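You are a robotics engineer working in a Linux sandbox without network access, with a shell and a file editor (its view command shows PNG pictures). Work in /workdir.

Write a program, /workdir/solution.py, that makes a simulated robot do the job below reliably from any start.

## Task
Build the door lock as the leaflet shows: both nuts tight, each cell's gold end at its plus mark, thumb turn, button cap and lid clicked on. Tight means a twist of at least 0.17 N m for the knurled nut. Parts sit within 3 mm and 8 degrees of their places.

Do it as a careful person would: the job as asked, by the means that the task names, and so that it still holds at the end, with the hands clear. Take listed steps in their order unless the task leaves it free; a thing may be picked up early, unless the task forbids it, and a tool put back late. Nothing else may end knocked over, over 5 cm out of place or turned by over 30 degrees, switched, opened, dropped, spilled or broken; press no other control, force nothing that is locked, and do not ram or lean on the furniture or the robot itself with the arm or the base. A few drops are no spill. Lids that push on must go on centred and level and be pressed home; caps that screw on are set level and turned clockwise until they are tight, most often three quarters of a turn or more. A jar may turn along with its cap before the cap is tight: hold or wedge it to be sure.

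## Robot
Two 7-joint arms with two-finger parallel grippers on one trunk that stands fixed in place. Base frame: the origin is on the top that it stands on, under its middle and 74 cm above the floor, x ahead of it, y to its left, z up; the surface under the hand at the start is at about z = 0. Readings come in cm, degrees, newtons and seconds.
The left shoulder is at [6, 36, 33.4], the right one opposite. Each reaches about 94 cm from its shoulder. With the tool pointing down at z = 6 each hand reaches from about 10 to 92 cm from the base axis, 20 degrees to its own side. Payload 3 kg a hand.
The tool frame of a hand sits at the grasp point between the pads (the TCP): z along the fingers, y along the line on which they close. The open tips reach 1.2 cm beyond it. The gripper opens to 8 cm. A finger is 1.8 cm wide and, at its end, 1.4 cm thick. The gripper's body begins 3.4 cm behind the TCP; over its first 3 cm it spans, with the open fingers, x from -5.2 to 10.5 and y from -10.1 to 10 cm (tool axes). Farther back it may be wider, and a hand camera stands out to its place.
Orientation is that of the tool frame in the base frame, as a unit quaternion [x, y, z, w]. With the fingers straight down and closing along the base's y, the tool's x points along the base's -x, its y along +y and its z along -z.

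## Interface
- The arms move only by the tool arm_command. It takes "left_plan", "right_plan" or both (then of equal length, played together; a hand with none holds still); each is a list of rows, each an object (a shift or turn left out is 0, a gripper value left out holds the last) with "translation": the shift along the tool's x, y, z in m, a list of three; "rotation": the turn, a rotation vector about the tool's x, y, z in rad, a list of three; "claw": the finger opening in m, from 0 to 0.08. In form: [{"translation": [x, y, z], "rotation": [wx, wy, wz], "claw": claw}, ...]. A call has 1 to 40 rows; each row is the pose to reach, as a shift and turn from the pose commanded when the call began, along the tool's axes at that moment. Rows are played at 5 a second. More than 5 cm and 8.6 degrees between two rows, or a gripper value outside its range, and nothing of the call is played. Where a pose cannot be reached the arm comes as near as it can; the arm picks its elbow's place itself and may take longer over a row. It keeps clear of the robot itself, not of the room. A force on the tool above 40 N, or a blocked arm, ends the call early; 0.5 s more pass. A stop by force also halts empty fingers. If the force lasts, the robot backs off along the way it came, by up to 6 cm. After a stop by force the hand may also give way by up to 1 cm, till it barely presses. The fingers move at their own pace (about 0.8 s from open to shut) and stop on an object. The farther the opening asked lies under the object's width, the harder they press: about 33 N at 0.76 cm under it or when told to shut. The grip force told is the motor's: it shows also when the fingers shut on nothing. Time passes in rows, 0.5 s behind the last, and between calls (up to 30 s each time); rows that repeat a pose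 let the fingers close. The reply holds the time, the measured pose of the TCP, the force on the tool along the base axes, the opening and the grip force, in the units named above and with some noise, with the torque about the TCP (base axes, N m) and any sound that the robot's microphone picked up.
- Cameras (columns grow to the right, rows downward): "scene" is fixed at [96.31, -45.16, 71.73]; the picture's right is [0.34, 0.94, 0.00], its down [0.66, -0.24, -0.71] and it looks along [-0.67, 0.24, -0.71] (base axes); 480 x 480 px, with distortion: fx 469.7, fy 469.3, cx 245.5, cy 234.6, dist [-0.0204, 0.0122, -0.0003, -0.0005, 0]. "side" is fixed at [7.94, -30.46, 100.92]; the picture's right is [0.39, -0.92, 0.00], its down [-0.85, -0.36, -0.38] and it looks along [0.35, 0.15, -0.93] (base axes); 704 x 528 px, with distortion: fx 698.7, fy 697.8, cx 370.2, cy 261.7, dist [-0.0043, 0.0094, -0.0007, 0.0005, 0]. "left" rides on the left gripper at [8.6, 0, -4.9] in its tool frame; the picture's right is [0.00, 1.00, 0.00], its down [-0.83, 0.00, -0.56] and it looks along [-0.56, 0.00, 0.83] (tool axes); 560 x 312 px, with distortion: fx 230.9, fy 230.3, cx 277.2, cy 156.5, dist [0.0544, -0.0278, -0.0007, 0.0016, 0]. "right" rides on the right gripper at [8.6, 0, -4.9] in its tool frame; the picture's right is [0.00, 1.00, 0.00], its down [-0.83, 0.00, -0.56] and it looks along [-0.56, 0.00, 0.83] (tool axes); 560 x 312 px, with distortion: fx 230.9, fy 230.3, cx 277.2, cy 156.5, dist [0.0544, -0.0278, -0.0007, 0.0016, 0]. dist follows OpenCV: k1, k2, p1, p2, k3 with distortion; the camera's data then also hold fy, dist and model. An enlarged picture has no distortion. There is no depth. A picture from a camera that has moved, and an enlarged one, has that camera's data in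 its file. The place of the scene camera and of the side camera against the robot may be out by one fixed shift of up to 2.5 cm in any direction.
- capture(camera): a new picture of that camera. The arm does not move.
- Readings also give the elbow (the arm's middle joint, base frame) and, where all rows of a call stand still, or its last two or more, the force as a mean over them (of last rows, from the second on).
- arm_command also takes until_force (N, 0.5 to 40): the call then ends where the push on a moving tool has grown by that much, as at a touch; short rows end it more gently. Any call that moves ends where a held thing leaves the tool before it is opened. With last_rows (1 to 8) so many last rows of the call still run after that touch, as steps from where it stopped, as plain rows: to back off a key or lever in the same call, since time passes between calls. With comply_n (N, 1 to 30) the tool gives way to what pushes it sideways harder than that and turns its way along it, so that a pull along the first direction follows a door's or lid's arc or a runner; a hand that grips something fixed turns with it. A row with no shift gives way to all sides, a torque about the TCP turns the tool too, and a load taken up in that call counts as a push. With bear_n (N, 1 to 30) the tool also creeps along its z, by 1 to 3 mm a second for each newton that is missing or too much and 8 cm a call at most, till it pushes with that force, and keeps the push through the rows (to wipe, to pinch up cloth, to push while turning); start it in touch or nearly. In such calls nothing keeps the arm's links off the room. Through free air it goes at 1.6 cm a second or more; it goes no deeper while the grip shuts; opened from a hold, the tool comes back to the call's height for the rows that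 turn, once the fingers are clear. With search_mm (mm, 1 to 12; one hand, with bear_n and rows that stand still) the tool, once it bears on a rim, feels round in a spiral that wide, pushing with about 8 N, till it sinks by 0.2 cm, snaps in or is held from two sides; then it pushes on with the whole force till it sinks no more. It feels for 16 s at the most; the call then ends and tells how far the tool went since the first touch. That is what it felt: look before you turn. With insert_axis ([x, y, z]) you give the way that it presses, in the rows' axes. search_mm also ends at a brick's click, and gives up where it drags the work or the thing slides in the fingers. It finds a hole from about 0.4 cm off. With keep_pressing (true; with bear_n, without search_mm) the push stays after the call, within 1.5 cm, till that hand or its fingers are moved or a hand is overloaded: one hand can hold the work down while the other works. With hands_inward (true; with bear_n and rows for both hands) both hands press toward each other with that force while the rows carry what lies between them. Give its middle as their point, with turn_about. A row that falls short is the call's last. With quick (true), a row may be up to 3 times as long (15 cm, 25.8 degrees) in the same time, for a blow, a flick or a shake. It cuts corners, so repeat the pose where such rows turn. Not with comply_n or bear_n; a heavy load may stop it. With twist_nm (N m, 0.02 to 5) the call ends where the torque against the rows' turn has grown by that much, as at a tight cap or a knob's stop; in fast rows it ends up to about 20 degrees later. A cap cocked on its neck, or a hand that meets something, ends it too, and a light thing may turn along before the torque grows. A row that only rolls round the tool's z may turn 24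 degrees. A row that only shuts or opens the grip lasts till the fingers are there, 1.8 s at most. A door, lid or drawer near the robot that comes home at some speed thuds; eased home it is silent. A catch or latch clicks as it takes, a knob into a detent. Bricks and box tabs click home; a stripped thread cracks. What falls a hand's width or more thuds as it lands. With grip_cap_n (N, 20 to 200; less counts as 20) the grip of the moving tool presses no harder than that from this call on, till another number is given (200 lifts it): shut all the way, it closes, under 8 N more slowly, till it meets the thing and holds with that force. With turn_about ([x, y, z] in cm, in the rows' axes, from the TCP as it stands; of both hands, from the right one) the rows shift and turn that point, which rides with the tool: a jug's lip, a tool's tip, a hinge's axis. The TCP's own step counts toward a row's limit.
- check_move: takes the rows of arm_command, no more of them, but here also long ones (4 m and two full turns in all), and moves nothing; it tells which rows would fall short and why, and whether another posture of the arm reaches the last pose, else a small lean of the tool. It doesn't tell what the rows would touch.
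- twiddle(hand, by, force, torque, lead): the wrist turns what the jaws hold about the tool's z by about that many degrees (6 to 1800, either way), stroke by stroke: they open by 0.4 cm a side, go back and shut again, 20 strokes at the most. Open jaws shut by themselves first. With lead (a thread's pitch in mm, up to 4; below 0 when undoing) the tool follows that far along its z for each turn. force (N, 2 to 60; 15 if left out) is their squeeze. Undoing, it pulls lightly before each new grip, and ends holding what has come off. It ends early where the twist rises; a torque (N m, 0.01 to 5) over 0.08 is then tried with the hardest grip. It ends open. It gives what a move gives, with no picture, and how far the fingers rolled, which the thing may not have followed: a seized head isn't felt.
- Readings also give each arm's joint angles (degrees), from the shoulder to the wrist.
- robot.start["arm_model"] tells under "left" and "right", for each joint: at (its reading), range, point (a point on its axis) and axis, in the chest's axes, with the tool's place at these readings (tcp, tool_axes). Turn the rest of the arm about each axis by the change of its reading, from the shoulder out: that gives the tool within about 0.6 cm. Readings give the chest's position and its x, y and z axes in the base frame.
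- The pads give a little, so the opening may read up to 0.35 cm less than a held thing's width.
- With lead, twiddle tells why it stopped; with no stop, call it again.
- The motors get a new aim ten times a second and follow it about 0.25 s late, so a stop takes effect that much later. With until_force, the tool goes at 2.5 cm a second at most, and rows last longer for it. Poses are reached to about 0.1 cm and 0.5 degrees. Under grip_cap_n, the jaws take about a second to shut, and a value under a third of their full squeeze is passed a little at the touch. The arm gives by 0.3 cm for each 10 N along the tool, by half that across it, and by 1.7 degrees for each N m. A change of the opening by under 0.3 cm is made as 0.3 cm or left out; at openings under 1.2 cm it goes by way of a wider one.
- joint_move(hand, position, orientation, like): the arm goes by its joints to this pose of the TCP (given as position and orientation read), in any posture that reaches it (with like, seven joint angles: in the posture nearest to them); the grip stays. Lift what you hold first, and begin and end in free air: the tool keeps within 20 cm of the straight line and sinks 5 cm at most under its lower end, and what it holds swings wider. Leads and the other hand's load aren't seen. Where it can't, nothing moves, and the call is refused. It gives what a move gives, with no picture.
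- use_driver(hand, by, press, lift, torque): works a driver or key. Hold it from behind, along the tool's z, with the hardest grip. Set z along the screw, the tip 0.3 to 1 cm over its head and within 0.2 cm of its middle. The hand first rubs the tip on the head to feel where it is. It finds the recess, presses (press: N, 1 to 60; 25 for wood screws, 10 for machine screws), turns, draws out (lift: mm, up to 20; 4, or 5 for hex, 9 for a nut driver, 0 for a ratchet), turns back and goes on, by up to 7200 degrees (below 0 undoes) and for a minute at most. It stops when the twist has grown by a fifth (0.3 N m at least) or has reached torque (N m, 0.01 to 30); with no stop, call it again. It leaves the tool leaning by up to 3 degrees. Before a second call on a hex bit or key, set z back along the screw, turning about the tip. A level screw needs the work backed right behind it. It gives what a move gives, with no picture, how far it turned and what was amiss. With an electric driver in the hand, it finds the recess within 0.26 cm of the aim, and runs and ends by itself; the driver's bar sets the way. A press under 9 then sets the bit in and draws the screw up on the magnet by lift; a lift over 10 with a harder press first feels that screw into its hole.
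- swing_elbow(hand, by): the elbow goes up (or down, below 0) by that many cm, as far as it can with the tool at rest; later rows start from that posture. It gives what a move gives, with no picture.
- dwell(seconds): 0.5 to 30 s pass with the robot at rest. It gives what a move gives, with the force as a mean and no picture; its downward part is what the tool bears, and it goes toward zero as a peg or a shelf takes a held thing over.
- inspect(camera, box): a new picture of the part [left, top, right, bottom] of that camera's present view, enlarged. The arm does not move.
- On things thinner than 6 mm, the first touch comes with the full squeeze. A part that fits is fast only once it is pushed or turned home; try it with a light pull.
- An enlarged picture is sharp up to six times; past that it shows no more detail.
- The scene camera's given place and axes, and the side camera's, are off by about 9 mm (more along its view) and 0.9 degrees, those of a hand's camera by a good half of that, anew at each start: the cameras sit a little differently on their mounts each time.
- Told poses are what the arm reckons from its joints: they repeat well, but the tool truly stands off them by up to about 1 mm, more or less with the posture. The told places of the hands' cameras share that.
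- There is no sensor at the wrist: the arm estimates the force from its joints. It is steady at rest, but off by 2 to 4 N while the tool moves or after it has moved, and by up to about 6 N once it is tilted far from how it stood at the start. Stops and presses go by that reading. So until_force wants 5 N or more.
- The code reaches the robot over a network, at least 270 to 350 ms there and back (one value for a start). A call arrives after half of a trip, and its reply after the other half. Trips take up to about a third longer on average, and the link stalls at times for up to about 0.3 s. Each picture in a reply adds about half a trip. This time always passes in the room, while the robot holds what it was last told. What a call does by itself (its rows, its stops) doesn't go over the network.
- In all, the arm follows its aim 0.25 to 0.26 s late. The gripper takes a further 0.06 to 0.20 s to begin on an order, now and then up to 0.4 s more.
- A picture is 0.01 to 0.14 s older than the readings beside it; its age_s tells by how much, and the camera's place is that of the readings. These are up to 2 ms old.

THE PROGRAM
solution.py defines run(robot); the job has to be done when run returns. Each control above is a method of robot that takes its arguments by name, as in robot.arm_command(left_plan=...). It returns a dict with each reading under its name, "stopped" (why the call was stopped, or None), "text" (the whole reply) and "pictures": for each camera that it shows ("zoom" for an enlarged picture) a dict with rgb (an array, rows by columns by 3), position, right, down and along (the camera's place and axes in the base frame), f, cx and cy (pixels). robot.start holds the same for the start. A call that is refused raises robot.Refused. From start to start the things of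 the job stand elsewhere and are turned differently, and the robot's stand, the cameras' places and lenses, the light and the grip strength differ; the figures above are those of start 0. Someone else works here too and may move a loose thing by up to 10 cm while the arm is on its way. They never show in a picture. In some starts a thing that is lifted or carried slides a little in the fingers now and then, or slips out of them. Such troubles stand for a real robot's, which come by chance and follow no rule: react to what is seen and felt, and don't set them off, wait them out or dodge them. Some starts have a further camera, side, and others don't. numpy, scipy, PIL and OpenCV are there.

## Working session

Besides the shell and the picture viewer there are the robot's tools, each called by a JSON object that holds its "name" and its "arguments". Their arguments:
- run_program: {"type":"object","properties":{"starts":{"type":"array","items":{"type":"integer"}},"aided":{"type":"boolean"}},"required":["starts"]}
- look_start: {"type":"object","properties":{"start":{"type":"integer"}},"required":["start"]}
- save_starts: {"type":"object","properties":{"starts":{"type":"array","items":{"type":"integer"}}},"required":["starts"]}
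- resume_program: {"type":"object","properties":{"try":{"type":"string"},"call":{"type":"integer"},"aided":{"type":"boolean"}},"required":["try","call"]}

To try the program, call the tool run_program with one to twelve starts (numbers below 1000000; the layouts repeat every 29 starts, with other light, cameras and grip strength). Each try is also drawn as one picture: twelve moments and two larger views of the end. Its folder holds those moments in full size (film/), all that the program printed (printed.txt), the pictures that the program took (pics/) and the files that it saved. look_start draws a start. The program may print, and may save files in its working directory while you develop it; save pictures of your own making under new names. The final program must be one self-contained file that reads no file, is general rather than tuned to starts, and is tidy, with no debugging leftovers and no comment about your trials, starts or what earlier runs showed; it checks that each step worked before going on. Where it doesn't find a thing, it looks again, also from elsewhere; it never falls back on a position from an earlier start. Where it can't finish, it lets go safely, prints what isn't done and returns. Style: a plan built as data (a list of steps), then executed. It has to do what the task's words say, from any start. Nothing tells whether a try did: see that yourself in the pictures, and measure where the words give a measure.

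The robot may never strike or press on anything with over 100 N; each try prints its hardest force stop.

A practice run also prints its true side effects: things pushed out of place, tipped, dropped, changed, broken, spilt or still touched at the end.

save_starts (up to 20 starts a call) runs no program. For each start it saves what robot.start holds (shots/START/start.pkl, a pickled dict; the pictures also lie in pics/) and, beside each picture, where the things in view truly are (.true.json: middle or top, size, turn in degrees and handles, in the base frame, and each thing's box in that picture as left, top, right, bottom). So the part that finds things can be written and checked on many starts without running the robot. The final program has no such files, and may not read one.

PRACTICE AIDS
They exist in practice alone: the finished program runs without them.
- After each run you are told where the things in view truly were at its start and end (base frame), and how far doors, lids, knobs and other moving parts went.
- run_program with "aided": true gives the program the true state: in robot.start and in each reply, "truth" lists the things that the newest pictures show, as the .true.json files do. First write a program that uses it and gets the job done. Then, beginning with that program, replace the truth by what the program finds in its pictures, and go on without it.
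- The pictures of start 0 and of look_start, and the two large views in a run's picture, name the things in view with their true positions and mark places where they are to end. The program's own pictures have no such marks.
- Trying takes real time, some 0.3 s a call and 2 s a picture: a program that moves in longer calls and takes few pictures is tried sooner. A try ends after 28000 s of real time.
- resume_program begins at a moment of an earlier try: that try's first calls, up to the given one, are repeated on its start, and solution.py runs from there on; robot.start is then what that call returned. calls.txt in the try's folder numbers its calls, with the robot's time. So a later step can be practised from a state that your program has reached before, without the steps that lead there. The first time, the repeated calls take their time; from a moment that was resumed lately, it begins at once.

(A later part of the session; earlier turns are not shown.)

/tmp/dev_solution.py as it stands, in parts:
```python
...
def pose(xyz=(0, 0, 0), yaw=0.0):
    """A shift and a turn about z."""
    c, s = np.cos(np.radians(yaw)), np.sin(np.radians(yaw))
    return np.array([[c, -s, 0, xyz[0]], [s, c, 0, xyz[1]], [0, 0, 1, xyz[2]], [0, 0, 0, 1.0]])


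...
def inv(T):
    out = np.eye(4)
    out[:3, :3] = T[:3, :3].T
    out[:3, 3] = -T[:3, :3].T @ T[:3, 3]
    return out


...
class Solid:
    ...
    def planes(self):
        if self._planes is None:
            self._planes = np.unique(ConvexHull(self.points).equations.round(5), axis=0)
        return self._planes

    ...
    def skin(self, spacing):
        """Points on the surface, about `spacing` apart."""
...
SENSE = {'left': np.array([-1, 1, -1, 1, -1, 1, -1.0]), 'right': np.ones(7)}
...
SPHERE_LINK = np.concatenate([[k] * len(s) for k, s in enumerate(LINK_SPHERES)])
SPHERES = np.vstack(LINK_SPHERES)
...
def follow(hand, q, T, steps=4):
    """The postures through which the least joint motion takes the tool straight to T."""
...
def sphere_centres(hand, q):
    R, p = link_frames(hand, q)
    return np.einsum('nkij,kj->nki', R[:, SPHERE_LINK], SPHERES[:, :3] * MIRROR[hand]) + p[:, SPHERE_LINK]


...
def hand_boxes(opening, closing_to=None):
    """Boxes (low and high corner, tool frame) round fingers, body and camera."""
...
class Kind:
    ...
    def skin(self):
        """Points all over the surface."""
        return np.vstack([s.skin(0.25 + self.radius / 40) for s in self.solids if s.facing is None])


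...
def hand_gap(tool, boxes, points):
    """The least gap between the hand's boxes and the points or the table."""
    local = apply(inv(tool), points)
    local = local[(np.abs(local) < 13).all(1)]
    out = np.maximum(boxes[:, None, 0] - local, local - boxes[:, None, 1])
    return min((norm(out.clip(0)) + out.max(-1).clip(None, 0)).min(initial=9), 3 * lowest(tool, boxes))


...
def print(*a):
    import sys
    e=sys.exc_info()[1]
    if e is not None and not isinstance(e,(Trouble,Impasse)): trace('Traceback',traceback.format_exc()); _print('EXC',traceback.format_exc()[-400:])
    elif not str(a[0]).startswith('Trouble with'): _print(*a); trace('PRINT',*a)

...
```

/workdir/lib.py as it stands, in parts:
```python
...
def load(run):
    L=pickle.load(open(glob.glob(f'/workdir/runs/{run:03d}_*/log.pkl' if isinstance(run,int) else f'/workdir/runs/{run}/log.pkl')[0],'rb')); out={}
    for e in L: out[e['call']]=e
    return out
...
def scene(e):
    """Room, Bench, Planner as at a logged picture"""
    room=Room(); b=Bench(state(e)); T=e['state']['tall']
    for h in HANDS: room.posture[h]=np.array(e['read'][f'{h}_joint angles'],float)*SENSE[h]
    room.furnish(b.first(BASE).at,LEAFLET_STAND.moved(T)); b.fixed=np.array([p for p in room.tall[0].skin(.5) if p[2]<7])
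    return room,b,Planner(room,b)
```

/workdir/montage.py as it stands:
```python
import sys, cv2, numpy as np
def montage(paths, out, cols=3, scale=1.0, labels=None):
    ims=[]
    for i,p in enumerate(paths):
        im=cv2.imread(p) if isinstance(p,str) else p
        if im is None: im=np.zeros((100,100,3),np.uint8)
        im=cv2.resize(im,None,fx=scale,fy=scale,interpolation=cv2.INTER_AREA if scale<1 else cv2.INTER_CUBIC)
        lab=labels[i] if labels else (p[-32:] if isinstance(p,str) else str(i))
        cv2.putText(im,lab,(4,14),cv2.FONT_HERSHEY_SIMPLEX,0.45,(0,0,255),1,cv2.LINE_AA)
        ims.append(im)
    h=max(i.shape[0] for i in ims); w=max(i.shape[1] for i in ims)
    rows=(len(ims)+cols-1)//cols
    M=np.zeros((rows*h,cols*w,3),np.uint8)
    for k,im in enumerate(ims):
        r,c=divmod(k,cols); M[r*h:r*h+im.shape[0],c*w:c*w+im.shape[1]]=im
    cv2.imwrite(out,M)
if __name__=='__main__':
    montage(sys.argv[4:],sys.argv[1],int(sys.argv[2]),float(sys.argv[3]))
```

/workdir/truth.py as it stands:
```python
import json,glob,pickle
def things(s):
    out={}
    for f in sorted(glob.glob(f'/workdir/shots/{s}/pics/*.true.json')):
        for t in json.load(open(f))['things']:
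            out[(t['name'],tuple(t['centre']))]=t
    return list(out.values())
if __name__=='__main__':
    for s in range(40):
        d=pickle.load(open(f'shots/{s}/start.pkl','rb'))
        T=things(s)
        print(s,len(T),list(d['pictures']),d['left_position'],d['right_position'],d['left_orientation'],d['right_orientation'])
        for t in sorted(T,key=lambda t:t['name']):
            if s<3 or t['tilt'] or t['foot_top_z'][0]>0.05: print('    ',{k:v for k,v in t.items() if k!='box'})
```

```bash
cd /workdir && grep -n "hand_boxes" -A14 src/d_shapes.py src/e_vision.py | head -60; cat src/h_look.py
```

```text
src/d_shapes.py:77:def hand_boxes(opening, closing_to=None):
src/d_shapes.py-78-    """Boxes (low and high corner, tool frame) round fingers, body and camera."""
src/d_shapes.py-79-    inner = (opening if closing_to is None else closing_to) / 2
src/d_shapes.py-80-    boxes = [((-3.2, -10.3, -13), (3.2, 10.3, -3.4)), ((-5.3, -3, -13), (-3.2, 3, -4.2)),
src/d_shapes.py-81-             ((6.3, -2.3, -9), (11, 2.3, -3.6))]
src/d_shapes.py-82-    for x, thick, z in ((0.9, 1.44, (-0.55, TIP)), (1.07, 1.9, (-1.6, -0.55)), (1.07, 2.65, (-3.4, -1.6))):
src/d_shapes.py-83-        boxes += [((-x, inner, z[0]), (x, opening / 2 + thick, z[1])), ((-x, -opening / 2 - thick, z[0]), (x, -inner, z[1]))]
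src/d_shapes.py-84-    return np.array(boxes, float)
src/d_shapes.py-85-
src/d_shapes.py-86-
src/d_shapes.py-87-def finger_solids(opening):
src/d_shapes.py:88:    return [block(*box.T, '') for box in hand_boxes(opening)[3:]]
src/d_shapes.py-89-
src/d_shapes.py-90-
src/d_shapes.py-91-@dataclass(eq=False)
src/d_shapes.py-92-class Grip:
src/d_shapes.py-93-    """Where the pads meet a part, how far the tips go past that, the width there, and the turns of the hand that suit.
src/d_shapes.py-94-
src/d_shapes.py-95-    Not every grip leaves room for fitting the part.
src/d_shapes.py-96-    """
src/d_shapes.py-97-    centre: tuple
src/d_shapes.py-98-    depth: float
src/d_shapes.py-99-    width: float
src/d_shapes.py-100-    yaws: tuple = ALONG
src/d_shapes.py-101-    fits: bool = False
src/d_shapes.py-102-


# ---------------------------------------------------------------- looking round

LOOSE = sorted((RACK, *PARTS), key=lambda kind: -kind.radius)
FACING_THE_ROBOT = range(-165, 0, 15)


class Station:
    """The robot at its table: moves the hands about and keeps track of what lies where.

    `suspects` are lacking parts as seen with little trust, and `phantoms` the places at which such a sight proved wrong.
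    """

    def __init__(self, robot):
        self.room, self.bench = Room(), Bench()
        self.link = Link(robot, self.room)
        self.arms = {hand: Arm(hand, self.link, self.room) for hand in HANDS}
        self.surveyed, self.suspects, self.phantoms = False, [], []

    @property
    def base(self):
        return self.bench.first(BASE)

    # -- moving

    def rise(self, arm, height=CLEAR_HEIGHT):
        """Draws the hand back from the work, gently at first; by its joints if it cannot go straight."""
        if arm.at[2, 3] < height - 0.5:
            start, end = arm.aim[2, 3], height + 2 * abs(arm.aim[2, 0])
            levels = start + np.cumsum([GENTLE] * 4 + [1.2] + [2.5] * 8)
            with suppress(Shortfall):
                arm.path([raised(arm.aim, level) for level in (*levels[levels < end], end)])
            if arm.at[2, 3] < height - 1.5:
                arm.swing(arm.overhead)

    def waits(self, hand):
        return np.abs(JOINT_WEIGHT * (self.room.posture[hand] - self.room.parked[hand])).max() < 15

    def park(self, arm):
        if not self.waits(arm.name):
            self.rise(arm)
            arm.travel(self.room.parked[arm.name])

    def go(self, arm, posture):
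        if not arm.load:
            self.rise(arm)
        self.park(self.arms[OTHER[arm.name]])
        arm.travel(posture)

    def go_look(self, point, distances, hands=HANDS, yaws=range(0, 360, 45), leans=(30, 15, 0), earlier=()):
        """Brings a hand's camera over a point, from another side than in the earlier pictures, and gives that arm."""
        options = []
        for hand, distance, lean, yaw in itertools.product(hands, distances, leans, yaws):
            tool = tool_at((0, 0, 0), yaw + yaw_of(self.base.at), lean)
            tool = shift(*(point - apply(tool @ MOUNT, [0, 0, distance]))) @ tool
            q, cost = self.room.choices(hand, tool)
            if len(q):
                alike = sum(20 * np.exp(-(tilt_of(inv(picture.at) @ tool @ MOUNT) / 25) ** 2) for picture in earlier)
                options.append((cost[0] + alike + (yaw % 180 > 0) + abs(leans[0] - lean) / 8 + 3 * self.waits(hand), hand, q[0]))
        if not options:
            raise Trouble('no hand can look there')
        _, hand, q = min(options, key=lambda option: option[0])
        self.go(self.arms[hand], q)
        return self.arms[hand]

    # -- seeing

    def view(self, arm, picture, thing, *its_parts):
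        """A picture with the solids that may hide parts of a thing in it."""
        return picture, [*self.bench.solids(thing.xy, thing.kind.radius + 10, [thing, *its_parts]),
                         *placed(finger_solids(arm.width), picture.tool)]

    def in_sight(self, arm, picture, points, without=()):
        """Which points show well in a hand's picture."""
        eye = picture.at[:3, 3]
        local = apply(inv(picture.at), points)
        clear = picture.inside(picture.pixels(local), 3) & (norm(local[:, :2]) < 1.4 * local[:, 2])
        clear &= norm((points - eye)[:, :2]) < 1.3 * (eye - points)[:, 2]
        solids = [*self.bench.solids(eye, 99, without), *self.room.tall, *placed(finger_solids(arm.width), picture.tool)]
        clear[clear] = ~blocked(eye, points[clear], solids) & ~self.room.hides(eye, points[clear], arm.name)
        return clear

    def shows(self, arm, picture, thing):
        """The share of a thing's top that would show in the picture; none if the picture's border cuts it."""
        if not picture.inside(picture.project(thing.surround(0))).all():
            return 0.0
        top = apply(thing.at, np.vstack(list(probes(thing.kind)[0].values())) + [0, 0, 0.05])
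        return self.in_sight(arm, picture, top, [thing]).mean()

    def examine(self, arm, thing, margin=1.0):
        """Takes a close look at where a thing is thought to be and sets its pose right; tells whether it is there."""
        picture = arm.close_up(thing.surround(margin + thing.strayed / 2))
        kinds = sorted(thing.kind.part.lies if thing.strayed else [thing.kind], key=lambda kind: kind is not thing.kind)
        LAST[:] = []
        guess = pose((*thing.xy, self.bench.ground(thing)), yaw_of(thing.at))
        found = identify(self.view(arm, picture, thing), kinds, guess, thing in self.bench.things)
        trace('examine', thing.kind.name, thing.at[:3, 3], yaw_of(thing.at), found and round(tilt_of(found[0].rest)), [f'{tilt_of(k.rest):.0f}:{e:.2f}/{s:.2f}' for k, e, s, *_ in LAST], truly(self.link, thing.kind.part, found[1] @ found[0].rest if found else thing.at))
        if found:
            thing.kind, thing.at = found
        return bool(found)

    def notice(self, arm):
        """Forgets the things that have left their places in the hand's view, and adds those that are lacking."""
        picture = arm.picture()
        for thing in [t for t in self.bench.things if t.kind.part in PARTS and not (t.fitted or t.perched)]:
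            unlike = likeness(picture, thing.kind, thing.at) < 0.4 or abs(thing.at[2, 3] - self.bench.ground(thing)) > 0.3
            if unlike and self.shows(arm, picture, thing) > 0.9 and not self.examine(arm, thing):
                self.bench.forget(thing)
        eye = picture.at[:3, 3]
        picture.account_for([*self.bench.solids(eye, 99), *self.room.tall, *placed(finger_solids(arm.width), picture.tool)])
        for part in filter(self.bench.lacks, LOOSE):
            hits = [(score + 0.1 * (kind is part), Thing(kind, at)) for kind in (part.lies if self.surveyed else [part])
                    for score, at in spot(picture, kind, eye, 1.3 * eye[2], self.bench.lacks(part) + 2,
                                          usable=lambda points: self.in_sight(arm, picture, points)) if score > 0.36]
            tried = []
            for score, thing in sorted(hits, key=lambda hit: -hit[0]):
                if (self.bench.lacks(part) and all(norm(thing.xy - xy) > 1.2 for xy in tried) and self.bench.has_room(thing)
                        and self.shows(arm, picture, thing) > 0.75):
                    tried.append(thing.xy)
                    trace('  hit', part.name, tilt_of(thing.kind.rest), score)
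                    thing.strayed = self.surveyed
                    if self.examine(arm, thing) and self.bench.has_room(thing):
                        self.bench.things.append(thing)
                        picture.account_for(thing.solids)
        return picture

    def search(self, kinds, around):
        """Looks over the table, near a point first and then again from other heights, till none of these kinds is lacking."""
        grid = apply(self.base.at, list(itertools.product(range(-66, 67, 3), range(-33, 43, 3), [0.7])))
        grid = grid[~blocked(np.array([*self.base.xy, 999]), grid, self.base.solids + self.room.tall)]
        grid = grid[cdist(grid, list(SHOULDER.values())).min(1) < 95]
        for distances in ((30, 35), (23, 40)):
            unseen = grid
            while len(unseen) > len(grid) / 60 and any(map(self.bench.lacks, kinds)):
                worth = (cdist(unseen, unseen) < 18) @ np.exp(-norm(unseen[:, :2] - around[:2]) / 20)
                target = unseen[worth.argmax()]
                unseen = unseen[norm(unseen - target) > 6]
                with suppress(Trouble):
                    arm = self.go_look(target, distances)
                    trace('station', arm.name, apply(inv(self.base.at), target), self.link.readings['t'])
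                    unseen = unseen[~self.in_sight(arm, self.notice(arm), unseen)]

    def glance(self, xy):
        """Looks down on a place for lacking parts, and trusts only those that lie well clear of other things."""
        known = list(self.bench.things)
        with suppress(Trouble):
            self.notice(self.go_look(np.array([*xy, 0.7]), (30, 35)))
        self.bench.things = [thing for thing in self.bench.things if thing in known or self.bench.clearance(thing) > 1.5]

    def study(self, xy, reach=7.5, earlier=()):
        """Looks at a place from three sides for the parts that are lacking, however they lie; again if in doubt."""
        middle, pictures, views = np.array([*xy, 2.5]), list(earlier), []
        span = reach + max(part.radius for part in PARTS if self.bench.lacks(part))
        solids = [*self.bench.solids(xy, span + 3), *self.room.tall]
        for leans in ((30, 15), (5, 15), (5, 15)):
            with suppress(Trouble):
                arm = self.go_look(middle, (span + 23, span + 19), leans=leans, earlier=pictures)
                arm.grip(8)
                pictures.append(arm.close_up(circle(*middle, span)))
                views.append((pictures[-1], solids + placed(finger_solids(arm.width), pictures[-1].tool)))
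        for part in filter(self.bench.lacks, PARTS) if len(views) > 1 else ():
            LAST[:] = []
            trust, kind, at = discover(views, part, middle, reach, solids, self.phantoms)
            trace('study', part.name, middle, len(views), trust, reach, kind and (round(tilt_of(kind.rest)), apply(at, kind.middle).round(1).tolist(), round(tilt_of(at))), [f'{e:.2f}/{c:.2f}' for k, e, c, *_ in sorted(LAST, key=lambda x: -x[1] * x[2])[:3]], truth_of(self.link, part))
            if trust >= 1:
                self.bench.things.append(self.bench.stray(kind, at))
            elif trust:
                self.suspects.append((trust, self.bench.stray(kind, at)))
                if not earlier:
                    self.study(apply(at, kind.middle)[:2], 2.5, pictures)

    def seek(self, around):
        """Looks for the parts that have gone from a place: there, on the things near it, on the table, and on the rest."""
        tops = [*apply(self.base.at, [(x, 0, 0) for x in (-8, 0, 8)])[:, :2],
                *(t.xy for t in self.bench.things if t.kind in (COVER, LID, RACK) and not t.fitted)]
        tops.sort(key=lambda xy: norm(xy - around))
        near, far = ([partial(self.study, xy) for xy in tops if low < norm(xy - around) <= high] for low, high in ((4, 18), (18, 999)))
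        self.suspects = []
        for look in (partial(self.glance, around), partial(self.study, around), *near, partial(self.search, PARTS, around), *far):
            if any(map(self.bench.lacks, PARTS)):
                look()
        for _, thing in sorted(self.suspects, key=lambda suspect: -suspect[0]):
            if self.bench.lacks(thing.kind.part):
                self.bench.things.append(thing)

    # -- getting to know the place

    def survey(self):
        """Finds the base, the leaflet and the parts, and tells at which end of each slot the plus mark is."""
        leaflet = self.find_base()
        for arm in sorted(self.arms.values(), key=lambda arm: self.waits(arm.name)):
            plus_ends = next(filter(None, (self.calibrate(arm, way) for way in (0, 15, 30, 8, 22))), None)
            if not plus_ends:
                raise Trouble(f'the {arm.name} camera does not show the base clearly')
            self.notice(arm)
        self.room.tall = [LEAFLET_STAND.moved(self.base.at @ leaflet)]
        self.bench.fixed = np.array([point for point in self.room.tall[0].skin(0.5) if point[2] < 7])
        self.search(LOOSE, self.base.xy)
        self.surveyed = True
        return plus_ends

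    def find_base(self):
        """Finds the base in any picture and makes sure of it from above; tells the leaflet's pose in its frame."""
        pictures, guesses = [Picture(data) for data in self.link.robot.start['pictures'].values()], []
        for attempt in range(6):
            guesses += [hit for picture in pictures for hit in spot(picture, BASE, (35, 0), 55, yaws=FACING_THE_ROBOT)[:1]]
            guesses.sort(key=lambda hit: hit[0])
            trace('base', [round(g[0], 2) for g in guesses])
            pictures = []
            with suppress(Trouble):
                if not guesses or guesses[-1][0] < 0.65 - 0.05 * attempt:
                    pictures = self.draw_back(15 * attempt)
                    continue
                guess = guesses.pop()[1]
                self.bench.things = [Thing(BASE, guess, True)]
                self.room.furnish(guess, BEHIND_BASE.moved(guess))
                pictures = [self.go_look(apply(guess, [0, 13, 0]), (38, 44), yaws=range(10 * attempt, 360, 45)).picture()]
                base = self.locate(pictures[0], guess)
                leaflet, shown = spot_leaflet(pictures[0], base, placed(finger_solids(8), pictures[0].tool))
                trace('leaflet', untwist(inv(base) @ leaflet), shown)
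                if shown < 14 - 3 * attempt:
                    continue
                self.base.at = base
                self.room.furnish(base, LEAFLET_STAND.moved(leaflet))
                return inv(base) @ leaflet
        raise Trouble('the base and the leaflet are not to be found')

    def draw_back(self, swing):
        """Takes the hands up and outward, and gives new pictures from all cameras."""
        for arm in self.arms.values():
            arm.travel(folded(arm.q[0] + swing * np.sign(SHOULDER[arm.name][1]), *FOLDS[3]))
        return [Picture(self.link.call('capture', camera=name)['pictures'][name]) for name in self.link.robot.start['pictures']]

    def locate(self, picture, guess):
        """The pose of the base, which stands near a guess and is turned about the same; its slots look all alike."""
        view = picture, placed(finger_solids(8), picture.tool)
        starts = [guess, *(at for _, at in spot(picture, BASE, guess[:3, 3], 6, 2, yaw_of(guess) + np.arange(-10, 11, 5))[:2])]
        fits = [fit([view], BASE.solids, at @ shift(1.8 * slots), (3, 2, 0.3, 1, 1, 4), 1.3) for at in starts for slots in range(-2, 3)]
        trace('locate base', [(untwist(inv(guess) @ f[0])[[0, 1, 5]].round(1).tolist(), round(f[1], 2)) for f in sorted(fits, key=lambda f: -f[1])[:3]])
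        at, edges = max(fits, key=lambda found: found[1], default=(None, 0))
        if edges < 0.56:
            raise Trouble('the base is not in view')
        return pose((*at[:2, 3], 0), yaw_of(at))

    def calibrate(self, arm, way):
        """Finds how the camera sits on the hand, from the fingers and the level base, and reads the plus marks."""
        with suppress(Trouble):
            self.go_look(self.base.at[:3, 3], (23, 27), [arm.name], range(way, 360, 45))
            arm.grip(7)
            whole = arm.picture()
            arm.mount, _ = mount_by_fingers(whole, arm.width)
            whole.at = whole.tool @ MOUNT @ arm.mount
            base = self.locate(whole, self.base.at)
            holder, works = (arm.close_up(apply(base, [(x * side, y, 2) for x in (0, 11) for y in (-6, 6)])) for side in (-1, 1))
            marks = arm.close_up(apply(arm.at, np.vstack([m.points for m in finger_marks(arm.width)])))
            views = [(picture, placed(finger_solids(arm.width), picture.tool)) for picture in (whole, holder, works)]
            for _ in range(3):
                arm.mount, fingers = mount_by_fingers(marks, arm.width, arm.mount)
                for picture, _ in views:
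                    picture.at = picture.tool @ MOUNT @ arm.mount
                seen, edges = fit(views, BASE.solids, base, (1, 1, 1, 2, 2, 3))
                arm.mount = mount_by_base(whole, seen)
                base = whole.tool @ MOUNT @ arm.mount @ inv(whole.at) @ seen
            gold = [[sample(shade(holder, 'gold'), holder.project(apply(seen, plus_mark(slot, end)))[None]).mean()
                     for end in (1, -1)] for slot in SLOTS]
            lead = np.array(gold) @ [1, -1]
            trace('calibrated', arm.name, untwist(arm.mount), base[:3, 3], yaw_of(base), seen[2, 3], fingers, edges, lead)
            if fingers > 0.35 and edges > 0.6 and np.abs(lead).min() > 0.25:
                self.base.at = pose((*base[:2, 3], 0), yaw_of(base))
                return np.sign(lead).tolist()
        return None
```

```bash
cd /workdir && cat lib.py && grep -n "LEAFLET_STAND\|BEHIND_BASE" -B1 -A4 src/d_shapes.py && grep -n "BUZZER" -A3 src/d_shapes.py | head -30; tail -30 runs/041_start70/trace.txt | cut -c1-200 | head -5; grep -n "buzzer" runs/041_start70/trace.txt | cut -c1-250
```

```text
import glob,pickle,sys,json,time
for _f in sorted(glob.glob('/workdir/src/?_*.py')): exec(compile(open(_f).read(),_f,'exec'))
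from montage import montage
from truth import things as _things
KIND={'dead bolt':BOLT,'round buzzer':BUZZER,'worm motor':MOTOR,'large gear':LARGE_GEAR,'small gear':SMALL_GEAR,'circuit board':BOARD,'lock cover':COVER,'teal cell':CELL,'knurled nut':NUT,'thumb turn':TURN,'red button cap':CAP,'battery lid':LID}
def true_pose(t):
    k=KIND[t['name']]; T=pose((*t['centre'][:2],t['centre'][2]-t['size'][2]/2 if t['centre'][2]-t['size'][2]/2>.12 else 0),t['yaw'])
    return T@shift(-1.22+.1) if k is MOTOR else T
def true_things(s):
    th=_things(s); th=th.values() if isinstance(th,dict) else th
    return [(KIND[t['name']],true_pose(t)) for t in th if t['name'] in KIND]
def start(s): return pickle.load(open(f'/workdir/shots/{s}/start.pkl','rb'))
def overlay(pic,solids,T,hiding=(),k=1,gain=.7,im=None,colour=(255,0,255)):
    if im is None: im=cv2.resize((255*(pic.rgb[...,::-1]/255.)**gain).astype('u1'),None,fx=k,fy=k,interpolation=cv2.INTER_CUBIC)
    P,n=outline(pic,solids,T,hiding)
    for p in pic.project(apply(T,P)): cv2.circle(im,(int(((p[0]+.5)*k-.5)*16),int(((p[1]+.5)*k-.5)*16)),9,colour,-1,cv2.LINE_AA,4)
    return im
KINDS={k.name:k for k in (BASE,CELL,BUZZER,BOLT,BOARD,MOTOR,LARGE_GEAR,SMALL_GEAR,COVER,NUT,CAP,TURN,LID,RACK)}
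def load(run):
    L=pickle.load(open(glob.glob(f'/workdir/runs/{run:03d}_*/log.pkl' if isinstance(run,int) else f'/workdir/runs/{run}/log.pkl')[0],'rb')); out={}
    for e in L: out[e['call']]=e
    return out
def pic(e,mount=None):
    p=Picture(dict(e['pic'],rgb=cv2.imdecode(e['pic']['rgb'],1)))
    if e['cam'] in HANDS: p.tool=p.told@inv(MOUNT); p.tool[:3,3]=e['read'][e['cam']+'_position']; p.at=p.tool@MOUNT@(mount if mount is not None else e['state']['mount'][e['cam']] if e['state'] else np.eye(4)); p.opening=e['read'][e['cam']+'_gripper_width']
    return p
def lie(n,v): return KINDS[n].perched(np.array(v)) if isinstance(v,list) else KINDS[n].lies[v]
def state(e): return [Thing(lie(n,v[0] if v else 0),T,f) for n,T,f,*v in e['state']['things']]
def draw(e,k=1,mount=None):
    p=pic(e,mount); th=[t for t in state(e)]; im=None; F=placed(finger_solids(p.opening),p.tool) if e['cam'] in HANDS else []
    for t in th: im=overlay(p,t.kind.solids,t.at,[s for u in th if u is not t and norm(u.xy-t.xy)<20 for s in u.solids]+F,k,im=im)
    return overlay(p,finger_marks(p.opening),p.tool,(),k,im=im,colour=(0,255,255)) if F else im
def trace(*a): pass
def scene(e):
    """Room, Bench, Planner as at a logged picture"""
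    room=Room(); b=Bench(state(e)); T=e['state']['tall']
    for h in HANDS: room.posture[h]=np.array(e['read'][f'{h}_joint angles'],float)*SENSE[h]
    room.furnish(b.first(BASE).at,LEAFLET_STAND.moved(T)); b.fixed=np.array([p for p in room.tall[0].skin(.5) if p[2]<7])
    return room,b,Planner(room,b)
252-            180, (), tuple(shift(x) for x in np.linspace(-3.8, 3.8, 9)))
253:LEAFLET_STAND = Solid([(x, y, z) for x in (-21, 21) for y, z in ((0, 0), (14.4, 26.6), (20, 26.6), (20, 0))], '')
254:BEHIND_BASE = Solid([(x, y, z) for x in (-30, 30) for y, z in ((22, 0), (34, 28), (42, 28), (42, 0))], '')
255-PARTS = {CELL: 4, BUZZER: 1, BOLT: 1, BOARD: 1, MOTOR: 1, LARGE_GEAR: 1, SMALL_GEAR: 1, COVER: 1, NUT: 2, CAP: 1, TURN: 1, LID: 1}
203:BUZZER = Kind('buzzer', [*peg(0, 0, (0, 1.3), 0.69, 'dark'), disc(0, 0, 1.3, 0.14, ''), underside(disc(0, 0, 0, 0.69, 'dark'))],
204-              ROUND, (Grip((0, 0, 1.02), 0.32, 1.4, fits=True), *(Grip((0, 0, z), 0.55, 1.4) for z in (0.75, 0.4))),
205-              falls=(SIDE, OVER))
206-BOLT = Kind('bolt', slab((-3.17, 1.86), (-1, 1), (0, 1.2), 'steel')
--
255:PARTS = {CELL: 4, BUZZER: 1, BOLT: 1, BOARD: 1, MOTOR: 1, LARGE_GEAR: 1, SMALL_GEAR: 1, COVER: 1, NUT: 2, CAP: 1, TURN: 1, LID: 1}
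839: grip [-0.06 -0.01 -0.00 0.01 -0.00 0.06] 0.86 0.90 [29.60]
843: in hand [0.07 0.04 0.25 -0.00 -0.00 0.93] 0.99 [0.07 0.03 0.25 -0.33 0.21 1.14] 0.99 0.82
844: host [0.17 0.23 -0.12 0.01 0.00 -0.72] 0.66
845: over seat [0.01 0.02 -0.00 0.04 0.11 0.25] [-0.90 -1.70 0.90]
846: down True [-0.07 0.02 0.57] [-1.00 -2.00 0.70] TRUE [0.03 0.04 -0.62] -1 tilt 0
20:19:   hit buzzer 0.00 1.10
21:20: examine buzzer [47.98 -0.03 0.00] 0.00 0 ['0:0.96/1.15'] TRUE [0.33 -0.20 -0.05] 1 tilt 0
160:312: == buzzer direct left 15.12 1.40 0.00 604.20 daring 0.00 
161:317: examine buzzer [48.03 -0.00 0.00] 43.21 0 ['0:0.99/1.19'] TRUE [-0.07 0.03 -0.05] -3 tilt 0
```

```bash
cd /workdir && cat t_plan3.py; cat exp/dev.py; cat build.py; cat mkresume.py; cat exp/resume.py; cat summ.py
```

```text
from lib import *
import time
steps=leaflet_steps((1,-1,1,-1))
for a in sys.argv[1:]:
    r,c,*name=a.split(':'); L=load(r); e=L[min(k for k in L if k>int(c))]; room,b,pl=scene(e); B=b.first(BASE).at
    th=[t for t in b.things if t.perched] or [t for t in b.things if t.fallen] ; 
    if name: th=[t for t in b.things if t.kind.name==name[0] and not t.fitted]
    if not th: print(a,'nothing'); continue
    st=[s for s in steps if s.kind is th[0].kind.part][0]; t=time.time(); c=pl.best(st,th)
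    print(a,th[0].kind.name,apply(inv(B),th[0].middle).round(1),c and ('push',(B[:3,:3].T@c.push).round(1)) if c and c.push is not None else c and (c.hand,round(c.width,1),round(tilt_of(c.put.part)),apply(inv(B),c.put.part[:3,3]).round()),c and round(c.cost,1),c and round(c.take.cost,1),round(time.time()-t),flush=True)

import pickle, time as _time, traceback
LOG=[]; NOTE=['']; CALLS=[0]
def said(link): return ' | '.join(l for l in link.readings['text'].split('\n') if not l.startswith(('t:','left_','right_','chest','left joints','right joints')))[:700]
def _f(a):
    if isinstance(a,np.ndarray): return '['+' '.join(f'{x:.2f}' for x in a.ravel())+']'
    return f'{a:.2f}' if isinstance(a,(float,np.floating)) else str(a)
_TR=open('trace.txt','w')
def trace(*a): _print(f'{CALLS[0]}:',*map(_f,a),file=_TR,flush=True); NOTE[0]=a[0]
_call=Link.call; SAID=['']
def _logged(self,control,**k):
    CALLS[0]+=1
    try: r=_call(self,control,**k)
    except Refusal as e:
        CALLS[0]-=1; trace('REFUSED',control,str(e)[-70:],np.array(k.get('position',[0.])),np.array(k.get('like',[0.]))); raise
    SAID[0]=said(self)+' '+str({n:r.get(n) for h in HANDS if h+'_plan' in k for n in (h+'_position',h+'_force',h+'_joint angles')})
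    if r.get('heard') or r.get('stopped') and 'as much as was asked' not in str(r['stopped']): trace('   >>',control,r.get('heard'),str(r.get('stopped'))[:200])
    for c,p in r.get('pictures',{}).items():
        LOG.append(dict(call=CALLS[0],cam=k.get('camera'),box=k.get('box'),pic=dict(p,rgb=cv2.imencode('.png',p['rgb'])[1]),read={a:b for a,b in self.readings.items() if a not in('pictures','arm_model')},state=STATE()))
    return r
Link.call=_logged
B=[None]; TALL=[None]
_moved=LEAFLET_STAND.moved
def _mv(T): TALL[0]=T; return _moved(T)
LEAFLET_STAND.moved=_mv
def STATE():
    b=B[0]
    return b and dict(things=[(t.kind.name,t.at.copy(),t.fitted,t.kind.rest.tolist() if t.perched else t.kind.part.lies.index(t.kind)) for t in b.bench.things],mount={h:a.mount.copy() for h,a in b.arms.items()},leaflet=1,tall=TALL[0])
def save(): pickle.dump(LOG,open('log.pkl','wb'))
_KIND={'dead bolt':BOLT,'round buzzer':BUZZER,'worm motor':MOTOR,'large gear':LARGE_GEAR,'small gear':SMALL_GEAR,'circuit board':BOARD,'lock cover':COVER,'teal cell':CELL,'knurled nut':NUT,'thumb turn':TURN,'red button cap':CAP,'battery lid':LID}
def truth_things(robot):
    out={}
    for t in robot.start['truth']:
        if t['name'] in _KIND:
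            k=_KIND[t['name']]; z=t['centre'][2]-t['size'][2]/2; T=pose((*t['centre'][:2],z if z>.12 else 0),t['yaw'])
            out[tuple(t['centre'])]=Thing(k,T@shift(-1.12) if k is MOTOR else T)
    return list(out.values())
def true_now(link,kind):
    out=[]
    for t in link.readings.get('truth',[]):
        if _KIND.get(t['name']) is kind.part:
            T=pose(t['centre'],t['yaw'])@shift(z=-t['size'][2]/2); out.append((T@shift(-1.12) if kind is MOTOR else T,t.get('tilt',0)))
    return out
def truth_of(link,part): return [(t['centre'],t['tilt'] if 'tilt' in t else 0) for t in link.readings.get('truth',[]) if _KIND.get(t['name']) is part]
def truly(link,kind,at):
    c=true_now(link,kind)
    if not c: return ''
    T,tilt=min(c,key=lambda T:norm((T[0]-at)[:3,3])); d=(at-T)[:3,3]
    return f"{'TRUE' if norm(d)<1.2 else 'FALSE'} {_f(d)} {wrap(yaw_of(at)-yaw_of(T),kind.period):.0f} tilt {tilt}"
def _tinit(self,*a): Exception.__init__(self,*a); trace('   !! trouble:',*a,*([SAID[0]] if 'where it was sent' in a[0] or 'met something' in a[0] else []))
Trouble.__init__=_tinit

_print=print
def print(*a):
    import sys
    e=sys.exc_info()[1]
    if e is not None and not isinstance(e,(Trouble,Impasse)): trace('Traceback',traceback.format_exc()); _print('EXC',traceback.format_exc()[-400:])
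    elif not str(a[0]).startswith('Trouble with'): _print(*a); trace('PRINT',*a)
"""build.py [extra files...]: solution.py = src/[a-z]_*.py (only those up to letter given by -u) + extra"""
import sys,glob
args=sys.argv[1:]; upto='z'
if args and args[0]=='-u': upto=args[1]; args=args[2:]
files=[f for f in sorted(glob.glob('/workdir/src/?_*.py')) if f.split('/')[-1][0]<=upto]+args
open('/workdir/solution.py','w').write(''.join(open(f).read() for f in files))
print(files)
"""mkresume.py run:call[:nsteps[:x,y]] ...: solution.py goes on from those calls (hands free); the state is picked by time"""
from lib import *
import re,subprocess
ALL=[]; extra=[a for a in sys.argv[1:] if a.endswith('.py')]
for a in sys.argv[1:]:
    if a in extra: continue
    run,call,*rest=a.split(':'); call=int(call); n=int(rest[0]) if rest else 99
    L=load(run); e=L[max(c for c in L if c<=call)]; st=e['state']
    ALL.append(dict(t=e['read']['t'],things=[(a,T.tolist(),f,v) for a,T,f,v in st['things']],mount={h:m.tolist() for h,m in st['mount'].items()},tall=np.array(st['tall']).tolist(),call=call,n=n,gaps=[list(map(float,g.split(','))) for g in rest[1:]]))
    print(run,e['read']['t'],[(a,f) for a,T,f,v in st['things']])
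open('exp/_state.py','w').write('\nALL='+repr(ALL)+'\nS0={}\n')
subprocess.run(['python','build.py','exp/dev.py','exp/_state.py','exp/resume.py',*extra,'exp/full.py'])

def _survey(self):
    K={k.name:k for k in (BASE,RACK,*PARTS)}
    self.bench.things=[Thing(K[a].perched(np.array(v)) if isinstance(v,list) else K[a].lies[v],np.array(T),f,v!=0) for a,T,f,v in S0['things']]
    for h,m in S0['mount'].items(): self.arms[h].mount=np.array(m)
    self.room.furnish(self.base.at,LEAFLET_STAND.moved(np.array(S0['tall']))); self.surveyed=True
    self.bench.fixed = np.array([point for point in self.room.tall[0].skin(0.5) if point[2] < 7])
    self.bench.gaps += [np.array(g) for g in S0.get('gaps',[])]
    return (1,-1,1,-1)
Station.survey=_survey
_steps=leaflet_steps
def leaflet_steps(ends):
    steps=_steps(ends); done=[a for a,T,f,v in S0['things'] if f][1:]
    return steps[len(done):][:S0['n']]
_run0=run
def run(robot):
    S0.update(min(ALL,key=lambda s:abs(s['t']-robot.start['t'])))
    pics={h:robot.capture(camera=h)['pictures'][h] for h in HANDS}
    robot.start=dict(robot.dwell(seconds=0.5),pictures=pics); CALLS[0]=S0['call']+3
    _run0(robot)
import sys,glob,re,collections
for d in sorted(glob.glob(f'/workdir/runs/{int(sys.argv[1]):03d}_*')):
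    try: T=open(d+'/trace.txt').read().splitlines()
    except FileNotFoundError: print(d,'no trace'); continue
    out=[]
    for l in T:
        m=re.match(r'(\d+): *(.*)',l)
        if not m: continue
        c,t=m.groups()
        if t.startswith('== '): w=re.match(r'== (.*) (direct|relay|righting|clearing|nudging) (\w)',t); out.append({'direct':'','relay':'>','righting':'^','clearing':'v','nudging':'~'}[w[2]]+w[1].replace('large ','L').replace('small ','S').replace('button ','').replace('thumb ','')+'@'+c*(w[2]=='righting'))
        elif t.startswith('!! ') and 'can look there' not in t: out.append(f'[{c} {t[12:60]}]')
        elif t.startswith('DROPPED'): out.append(f'[{t[:90]}]')
        elif t.startswith('>>') and ('thud' in t or 'crack' in t or 'passed its limit' in t): out.append(f'[{c} '+(re.search(r'thud|crack|limit at \d+ N',t)[0])+']')
        elif t.startswith('screwed'): out.append('s'+t.split()[1][:-3])
        elif t.startswith(('END','Traceback')): out.append(f'{c}:{t[:14]}')
    print(d.split('/')[-1],re.sub(r'cell cell|buzzer bolt board motor Lgear Sgear cover|cap turn lid',lambda m:{'cell cell':'cc','cap turn lid':'ctl'}.get(m[0],'BBBMLSC'),re.sub(r'>(\w+) \1',r'\1',' '.join(out).replace('@ ',' '))).replace('it is not under the hand','gone').replace('it does not lie as it did','moved'),'|',open(d+'/printed.txt').read().strip().splitlines()[-1][:80])
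```

```bash
cd /workdir && cat > t_gap.py <<'E'
from lib import *
L=load('041_start70'); e=L[max(k for k in L if k<=320)]; room,b,pl=scene(e)
print([k for k in L if 310<k<330])
T=pose(e['read']['left_position']); T[:3,:3]=Rotation.from_quat(e['read']['left_orientation']).as_matrix()
print(T.round(2)); T[:3,3]=[47.75,.25,1.85]
S=e['state']['tall']; print('tool in stand frame',(inv(S)@T).round(2))
for k,bx in enumerate(hand_boxes(2.11)): print(k,bx.tolist(),round(hand_gap(T,bx[None],room.tall[0].skin(.25)),2), round(hand_gap(T,bx[None],b.fixed),2))
q=np.array(e['read']['left_joint angles'])*SENSE['left']; q=follow('left',q,T)[-1]
c=sphere_centres('left',q[None])[0]; s=room.tall[0]
g=(c@s.planes[:,:3].T+s.planes[:,3]).max(-1)-SPHERES[:,3]
for k in np.argsort(g)[:5]: print(SPHERE_LINK[k],SPHERES[k],g[k].round(2))
E
python t_gap.py; sed -n 158,172p runs/041_start70/trace.txt | cut -c1-260; grep -i "leaflet\|stand\|easel" runs/041_start70/*.txt | cut -c1-300 | head; ls runs/041_start70 shots | head -50
```

```text
[312, 316, 317, 319, 325, 326]
[[-0.78 -0.63 -0.   47.66]
 [-0.63  0.78  0.    0.2 ]
 [ 0.    0.   -1.    4.43]
 [ 0.    0.    0.    1.  ]]
tool in stand frame [[-0.13 -0.99 -0.   -1.64]
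 [-0.99  0.13  0.   -2.41]
 [ 0.    0.   -1.    1.85]
 [ 0.    0.    0.    1.  ]]
0 [[-3.2, -10.3, -13.0], [3.2, 10.3, -3.4]] 0.67 0.72
1 [[-5.3, -3.0, -13.0], [-3.2, 3.0, -4.2]] 0.12 0.22
2 [[6.3, -2.3, -9.0], [11.0, 2.3, -3.6]] 9.0 9.0
3 [[-0.9, 1.055, -0.55], [0.9, 2.495, 1.2]] 1.36 1.36
4 [[-0.9, -2.495, -0.55], [0.9, -1.055, 1.2]] 1.78 1.77
5 [[-1.07, 1.055, -1.6], [1.07, 2.955, -0.55]] 1.99 2.0
6 [[-1.07, -2.955, -1.6], [1.07, -1.055, -0.55]] 2.44 2.45
7 [[-1.07, 1.055, -3.4], [1.07, 3.705, -1.6]] 2.41 2.41
8 [[-1.07, -3.705, -3.4], [1.07, -1.055, -1.6]] 2.95 2.95
6 [-3.   0.  14.7  2.3] 0.94
6 [ 0.  -7.2 14.4  3.1] 2.09
6 [-3.   0.  11.7  2.3] 2.36
6 [ 0.  -4.  14.   3.3] 2.44
6 [ 0.   0.  13.7  3.5] 2.83
312: host [0.14 -0.09 0.06 -0.01 -0.00 -0.75] 0.78
312: seated [-0.13 -0.04 0.21 -1.66 -0.20 -0.86] 0.96 0.94 0.46 TRUE [-0.16 0.05 0.00] -1 tilt 55
312: == buzzer direct left 15.12 1.40 0.00 604.20 daring 0.00 
317: examine buzzer [48.03 -0.00 0.00] 43.21 0 ['0:0.99/1.19'] TRUE [-0.07 0.03 -0.05] -3 tilt 0
319: near [0.04 -0.05 -0.03 0.00 0.00 0.00] 1.00 TRUE [-0.01 0.02 -0.08] -3 tilt 0
321:    >> arm_command None stopped in row 1 (left hand): the force on the tool passed its limit at 142 N (the readings are from after the stop); the commanded pose is now the measured one
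321: grip [-0.07 0.00 -0.08 -0.25 0.03 -0.09] 1.21 1.40 [30.40]
325: in hand [0.02 0.03 0.08 -0.00 0.01 0.14] 0.86 [-0.01 0.03 0.07 -0.21 1.80 0.04] 0.91 1.25
326: host [0.05 0.19 -0.01 0.00 -0.01 -0.50] 0.60
327: over seat [0.06 -0.03 0.03 -0.08 0.09 -0.08] [2.00 -0.30 -1.10]
328: down False [-0.02 -0.02 -0.05] [1.70 -1.20 1.30] TRUE [0.06 0.05 -0.06] -4 tilt 0
332: host [0.11 0.29 -0.11 0.01 -0.01 -0.76] 0.79
332: seated [0.04 -0.04 -0.09 -0.04 2.59 -0.28] 0.88 1.00 1.00 TRUE [-0.10 0.02 -0.05] -4 tilt 0
332: == bolt direct left 9.35 2.00 0.00 642.00 daring 0.00 
336: examine bolt [38.25 -35.61 0.00] 46.64 0 ['0:0.65/0.76', '0:0.56/0.40'] TRUE [0.03 -0.11 -0.05] 0 tilt 0
runs/041_start70/trace.txt:5: leaflet [1.50 26.00 0.00 0.00 0.00 1.50] 25.73
runs/041_start70:
calls.txt
film
film.png
log.pkl
pics
printed.txt
solution.py
trace.txt

shots:
0
1
10
11
12
13
14
15
16
17
18
19
2
20
21
22
23
24
25
26
27
28
29
3
30
31
32
33
34
35
36
37
38
39
4
5
6
7
8
```

```bash
cd /workdir && cat > solution.py <<'E'
def run(robot):
    def show(n,r): print(n,r['stopped'], r['left_position'], r['left_force'], r['left_ft_torque'], r['left_gripper_width'], r['left_grip_force'], r.get('heard'))
    show('start',robot.start)
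    show('away',robot.arm_command(left_plan=[{'translation':[0.002,0,0]},{'translation':[0.004,0,0]}]))
    show('rest',robot.dwell(seconds=0.5))
    show('shut',robot.arm_command(left_plan=[{'claw':0.0}]))
    show('open',robot.arm_command(left_plan=[{'claw':0.03}]))
    show('toward',robot.arm_command(left_plan=[{'translation':[-0.0005*k,0,0]} for k in range(1,21)],until_force=6))
    show('rest',robot.dwell(seconds=0.5))
E
```

```text
(no output)
```

{"name": "resume_program", "arguments": {"try": "041_start70", "call": 320, "aided": true}}

```text
start 70: the program ran to its end; ended at 633 s after 6 calls; force stops 0; side effects: none; picture: runs/043_start70/film.png
truly, at the start (base frame, cm): dead bolt middle [38.4, -35.6, 0.7], turned 47.0 degrees; round buzzer middle [47.7, 0.2, 0.7], turned -138.0 degrees; worm motor middle [10.4, -6.7, 0.9], turned -162.0 degrees; large gear middle [16.9, 14.8, 0.8], turned -55.0 degrees; small gear middle [11.0, 12.4, 0.8], turned 123.0 degrees; circuit board middle [31.0, 22.4, 0.8], turned 6.0 degrees; lock cover middle [68.6, -31.9, 2.3], turned 61.0 degrees; teal cell middle [35.5, 10.1, 0.7], turned -89.0 degrees; teal cell middle [23.7, 8.6, 0.7], turned -8.0 degrees; teal cell middle [31.4, -2.2, 0.7], turned 97.0 degrees; teal cell middle [37.0, -2.3, 1.2], turned -45.0 degrees; knurled nut middle [31.9, -35.8, 0.7], turned -82.0 degrees; knurled nut middle [45.9, -35.9, 0.7], turned -67.0 degrees; thumb turn middle [48.3, -25.0, 1.1], turned 113.0 degrees; red button cap middle [46.0, -17.9, 0.6], turned -136.0 degrees; battery lid middle [44.8, -7.8, 1.6], turned -49.0 degrees
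truly, at the end (base frame, cm): dead bolt middle [38.4, -35.6, 0.7], turned 47.0 degrees; round buzzer middle [47.7, 0.3, 0.7], turned -138.0 degrees; worm motor middle [10.4, -6.7, 0.9], turned -162.0 degrees; large gear middle [16.9, 14.8, 0.8], turned -55.0 degrees; small gear middle [11.0, 12.4, 0.8], turned 123.0 degrees; circuit board middle [31.0, 22.4, 0.8], turned 6.0 degrees; lock cover middle [68.6, -31.9, 2.3], turned 61.0 degrees; teal cell middle [27.6, -12.6, 2.3], turned -44.0 degrees; teal cell middle [28.8, -14.0, 2.3], turned 136.0 degrees; teal cell middle [26.2, -11.4, 2.3], turned 136.0 degrees; teal cell middle [24.9, -10.2, 2.3], turned -44.0 degrees; knurled nut middle [31.9, -35.8, 0.7], turned -82.0 degrees; knurled nut middle [45.9, -35.9, 0.7], turned -67.0 degrees; thumb turn middle [48.3, -25.0, 1.1], turned 113.0 degrees; red button cap middle [46.0, -17.9, 0.6], turned -136.0 degrees; battery lid middle [44.8, -7.8, 1.6], turned -49.0 degrees
start None [47.75, 0.25, 1.85] [2.0, -2.3, 1.5] [0.4, 0.26, 0.18] 2.11 0.1 None
away None [47.42, -0.02, 1.85] [1.6, -0.2, 1.1] [0.3, 0.36, -0.04] 2.11 0.1 None
rest None [47.41, -0.02, 1.85] [1.6, -0.3, 1.1] [0.32, 0.36, -0.05] 2.11 0.0 None
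shut None [47.41, -0.02, 1.85] [1.6, -0.2, 1.1] [0.31, 0.35, -0.04] 1.25 30.1 None
open None [47.41, -0.01, 1.84] [1.6, -0.3, 1.1] [0.31, 0.35, -0.04] 3.04 0.0 None
toward None [48.11, 0.59, 1.87] [-0.4, -1.8, -0.6] [0.1, -0.16, 0.21] 3.04 0.1 None
rest None [48.11, 0.59, 1.87] [-0.3, -1.6, -0.6] [0.09, -0.17, 0.21] 3.04 0.0 None
```

```bash
cd /workdir && grep -h -o -r "passed its limit at [0-9]* N" runs/0[2-4]*/trace.txt | awk '{print $5}' | sort -n | uniq -c | tr '\n' ';'; echo; grep -r -E "passed its limit at ([5-9][0-9]|[0-9]{3}) N" -B2 -A1 runs/0[2-4]*/trace.txt | cut -c1-190; ls -d runs/0[2-4]* | wc -l; grep -c " grip \[" runs/0[2-4]*/trace.txt | awk -F: '{s+=$2} END {print s}'
```

```text
     12 40;      2 44;      1 47;      2 49;      1 95;      1 98;      1 142;
runs/025_start1/trace.txt-223: down True [0.04 -0.07 0.42] [-0.90 -0.50 0.20] TRUE [0.00 0.12 -0.41] -5 tilt 2
runs/025_start1/trace.txt-225: down False [-0.01 0.01 0.04] [-1.00 0.80 3.70] TRUE [0.00 0.02 -0.11] -5 tilt 2
runs/025_start1/trace.txt:227:    >> arm_command None stopped in row 2 (left hand): the force on the tool passed its limit at 95 N (the readings are from after the stop); the commanded pose 
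runs/025_start1/trace.txt-227:    !! trouble: the left hand did not get where it was sent
--
runs/030_start7/trace.txt-149: over seat [0.07 0.01 0.03 -0.12 0.04 0.35] [1.40 -1.70 2.20]
runs/030_start7/trace.txt-150: down True [0.00 0.04 0.21] [1.00 0.20 3.00] TRUE [-0.10 0.05 -0.26] 0 tilt 0
runs/030_start7/trace.txt:155:    >> arm_command None stopped in row 22 (left hand): the force on the tool passed its limit at 98 N (the readings are from after the stop); the commanded pose
runs/030_start7/trace.txt-155: pressed [0.09 -0.06 0.09] [2.00 1.60 3.50] 0 TRUE [-0.10 0.05 -0.06] 0 tilt 11
--
runs/041_start70/trace.txt-317: examine buzzer [48.03 -0.00 0.00] 43.21 0 ['0:0.99/1.19'] TRUE [-0.07 0.03 -0.05] -3 tilt 0
runs/041_start70/trace.txt-319: near [0.04 -0.05 -0.03 0.00 0.00 0.00] 1.00 TRUE [-0.01 0.02 -0.08] -3 tilt 0
runs/041_start70/trace.txt:321:    >> arm_command None stopped in row 1 (left hand): the force on the tool passed its limit at 142 N (the readings are from after the stop); the commanded pos
runs/041_start70/trace.txt-321: grip [-0.07 0.00 -0.08 -0.25 0.03 -0.09] 1.21 1.40 [30.40]
104
1883
```

```bash
cd /workdir && sed -n 314,324p runs/041_start70/calls.txt | cut -c1-300
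```

```text
314 613.4 s joint_move
315 614.8 s arm_command
316 615.0 s capture
317 615.5 s inspect
318 619.8 s arm_command
319 620.1 s inspect
320 622.3 s arm_command
321 623.8 s arm_command
322 626.2 s arm_command
323 629.7 s joint_move
324 632.9 s arm_command
```

```bash
cd /workdir && cat > solution.py <<'E'
def run(robot):
    def show(n,r): print(n,r['stopped'], r['left_position'], r['left_force'], r['left_ft_torque'], r['left_gripper_width'], r['left_grip_force'], r.get('heard'))
    show('start',robot.start)
    show('1.7',robot.arm_command(left_plan=[{'claw':0.017}]))
    show('capped',robot.arm_command(left_plan=[{'claw':0.0}],grip_cap_n=20))
    show('lifted',robot.arm_command(left_plan=[{'claw':0.0}],grip_cap_n=200))
    show('rest',robot.dwell(seconds=0.5))
E
```

```text
(no output)
```

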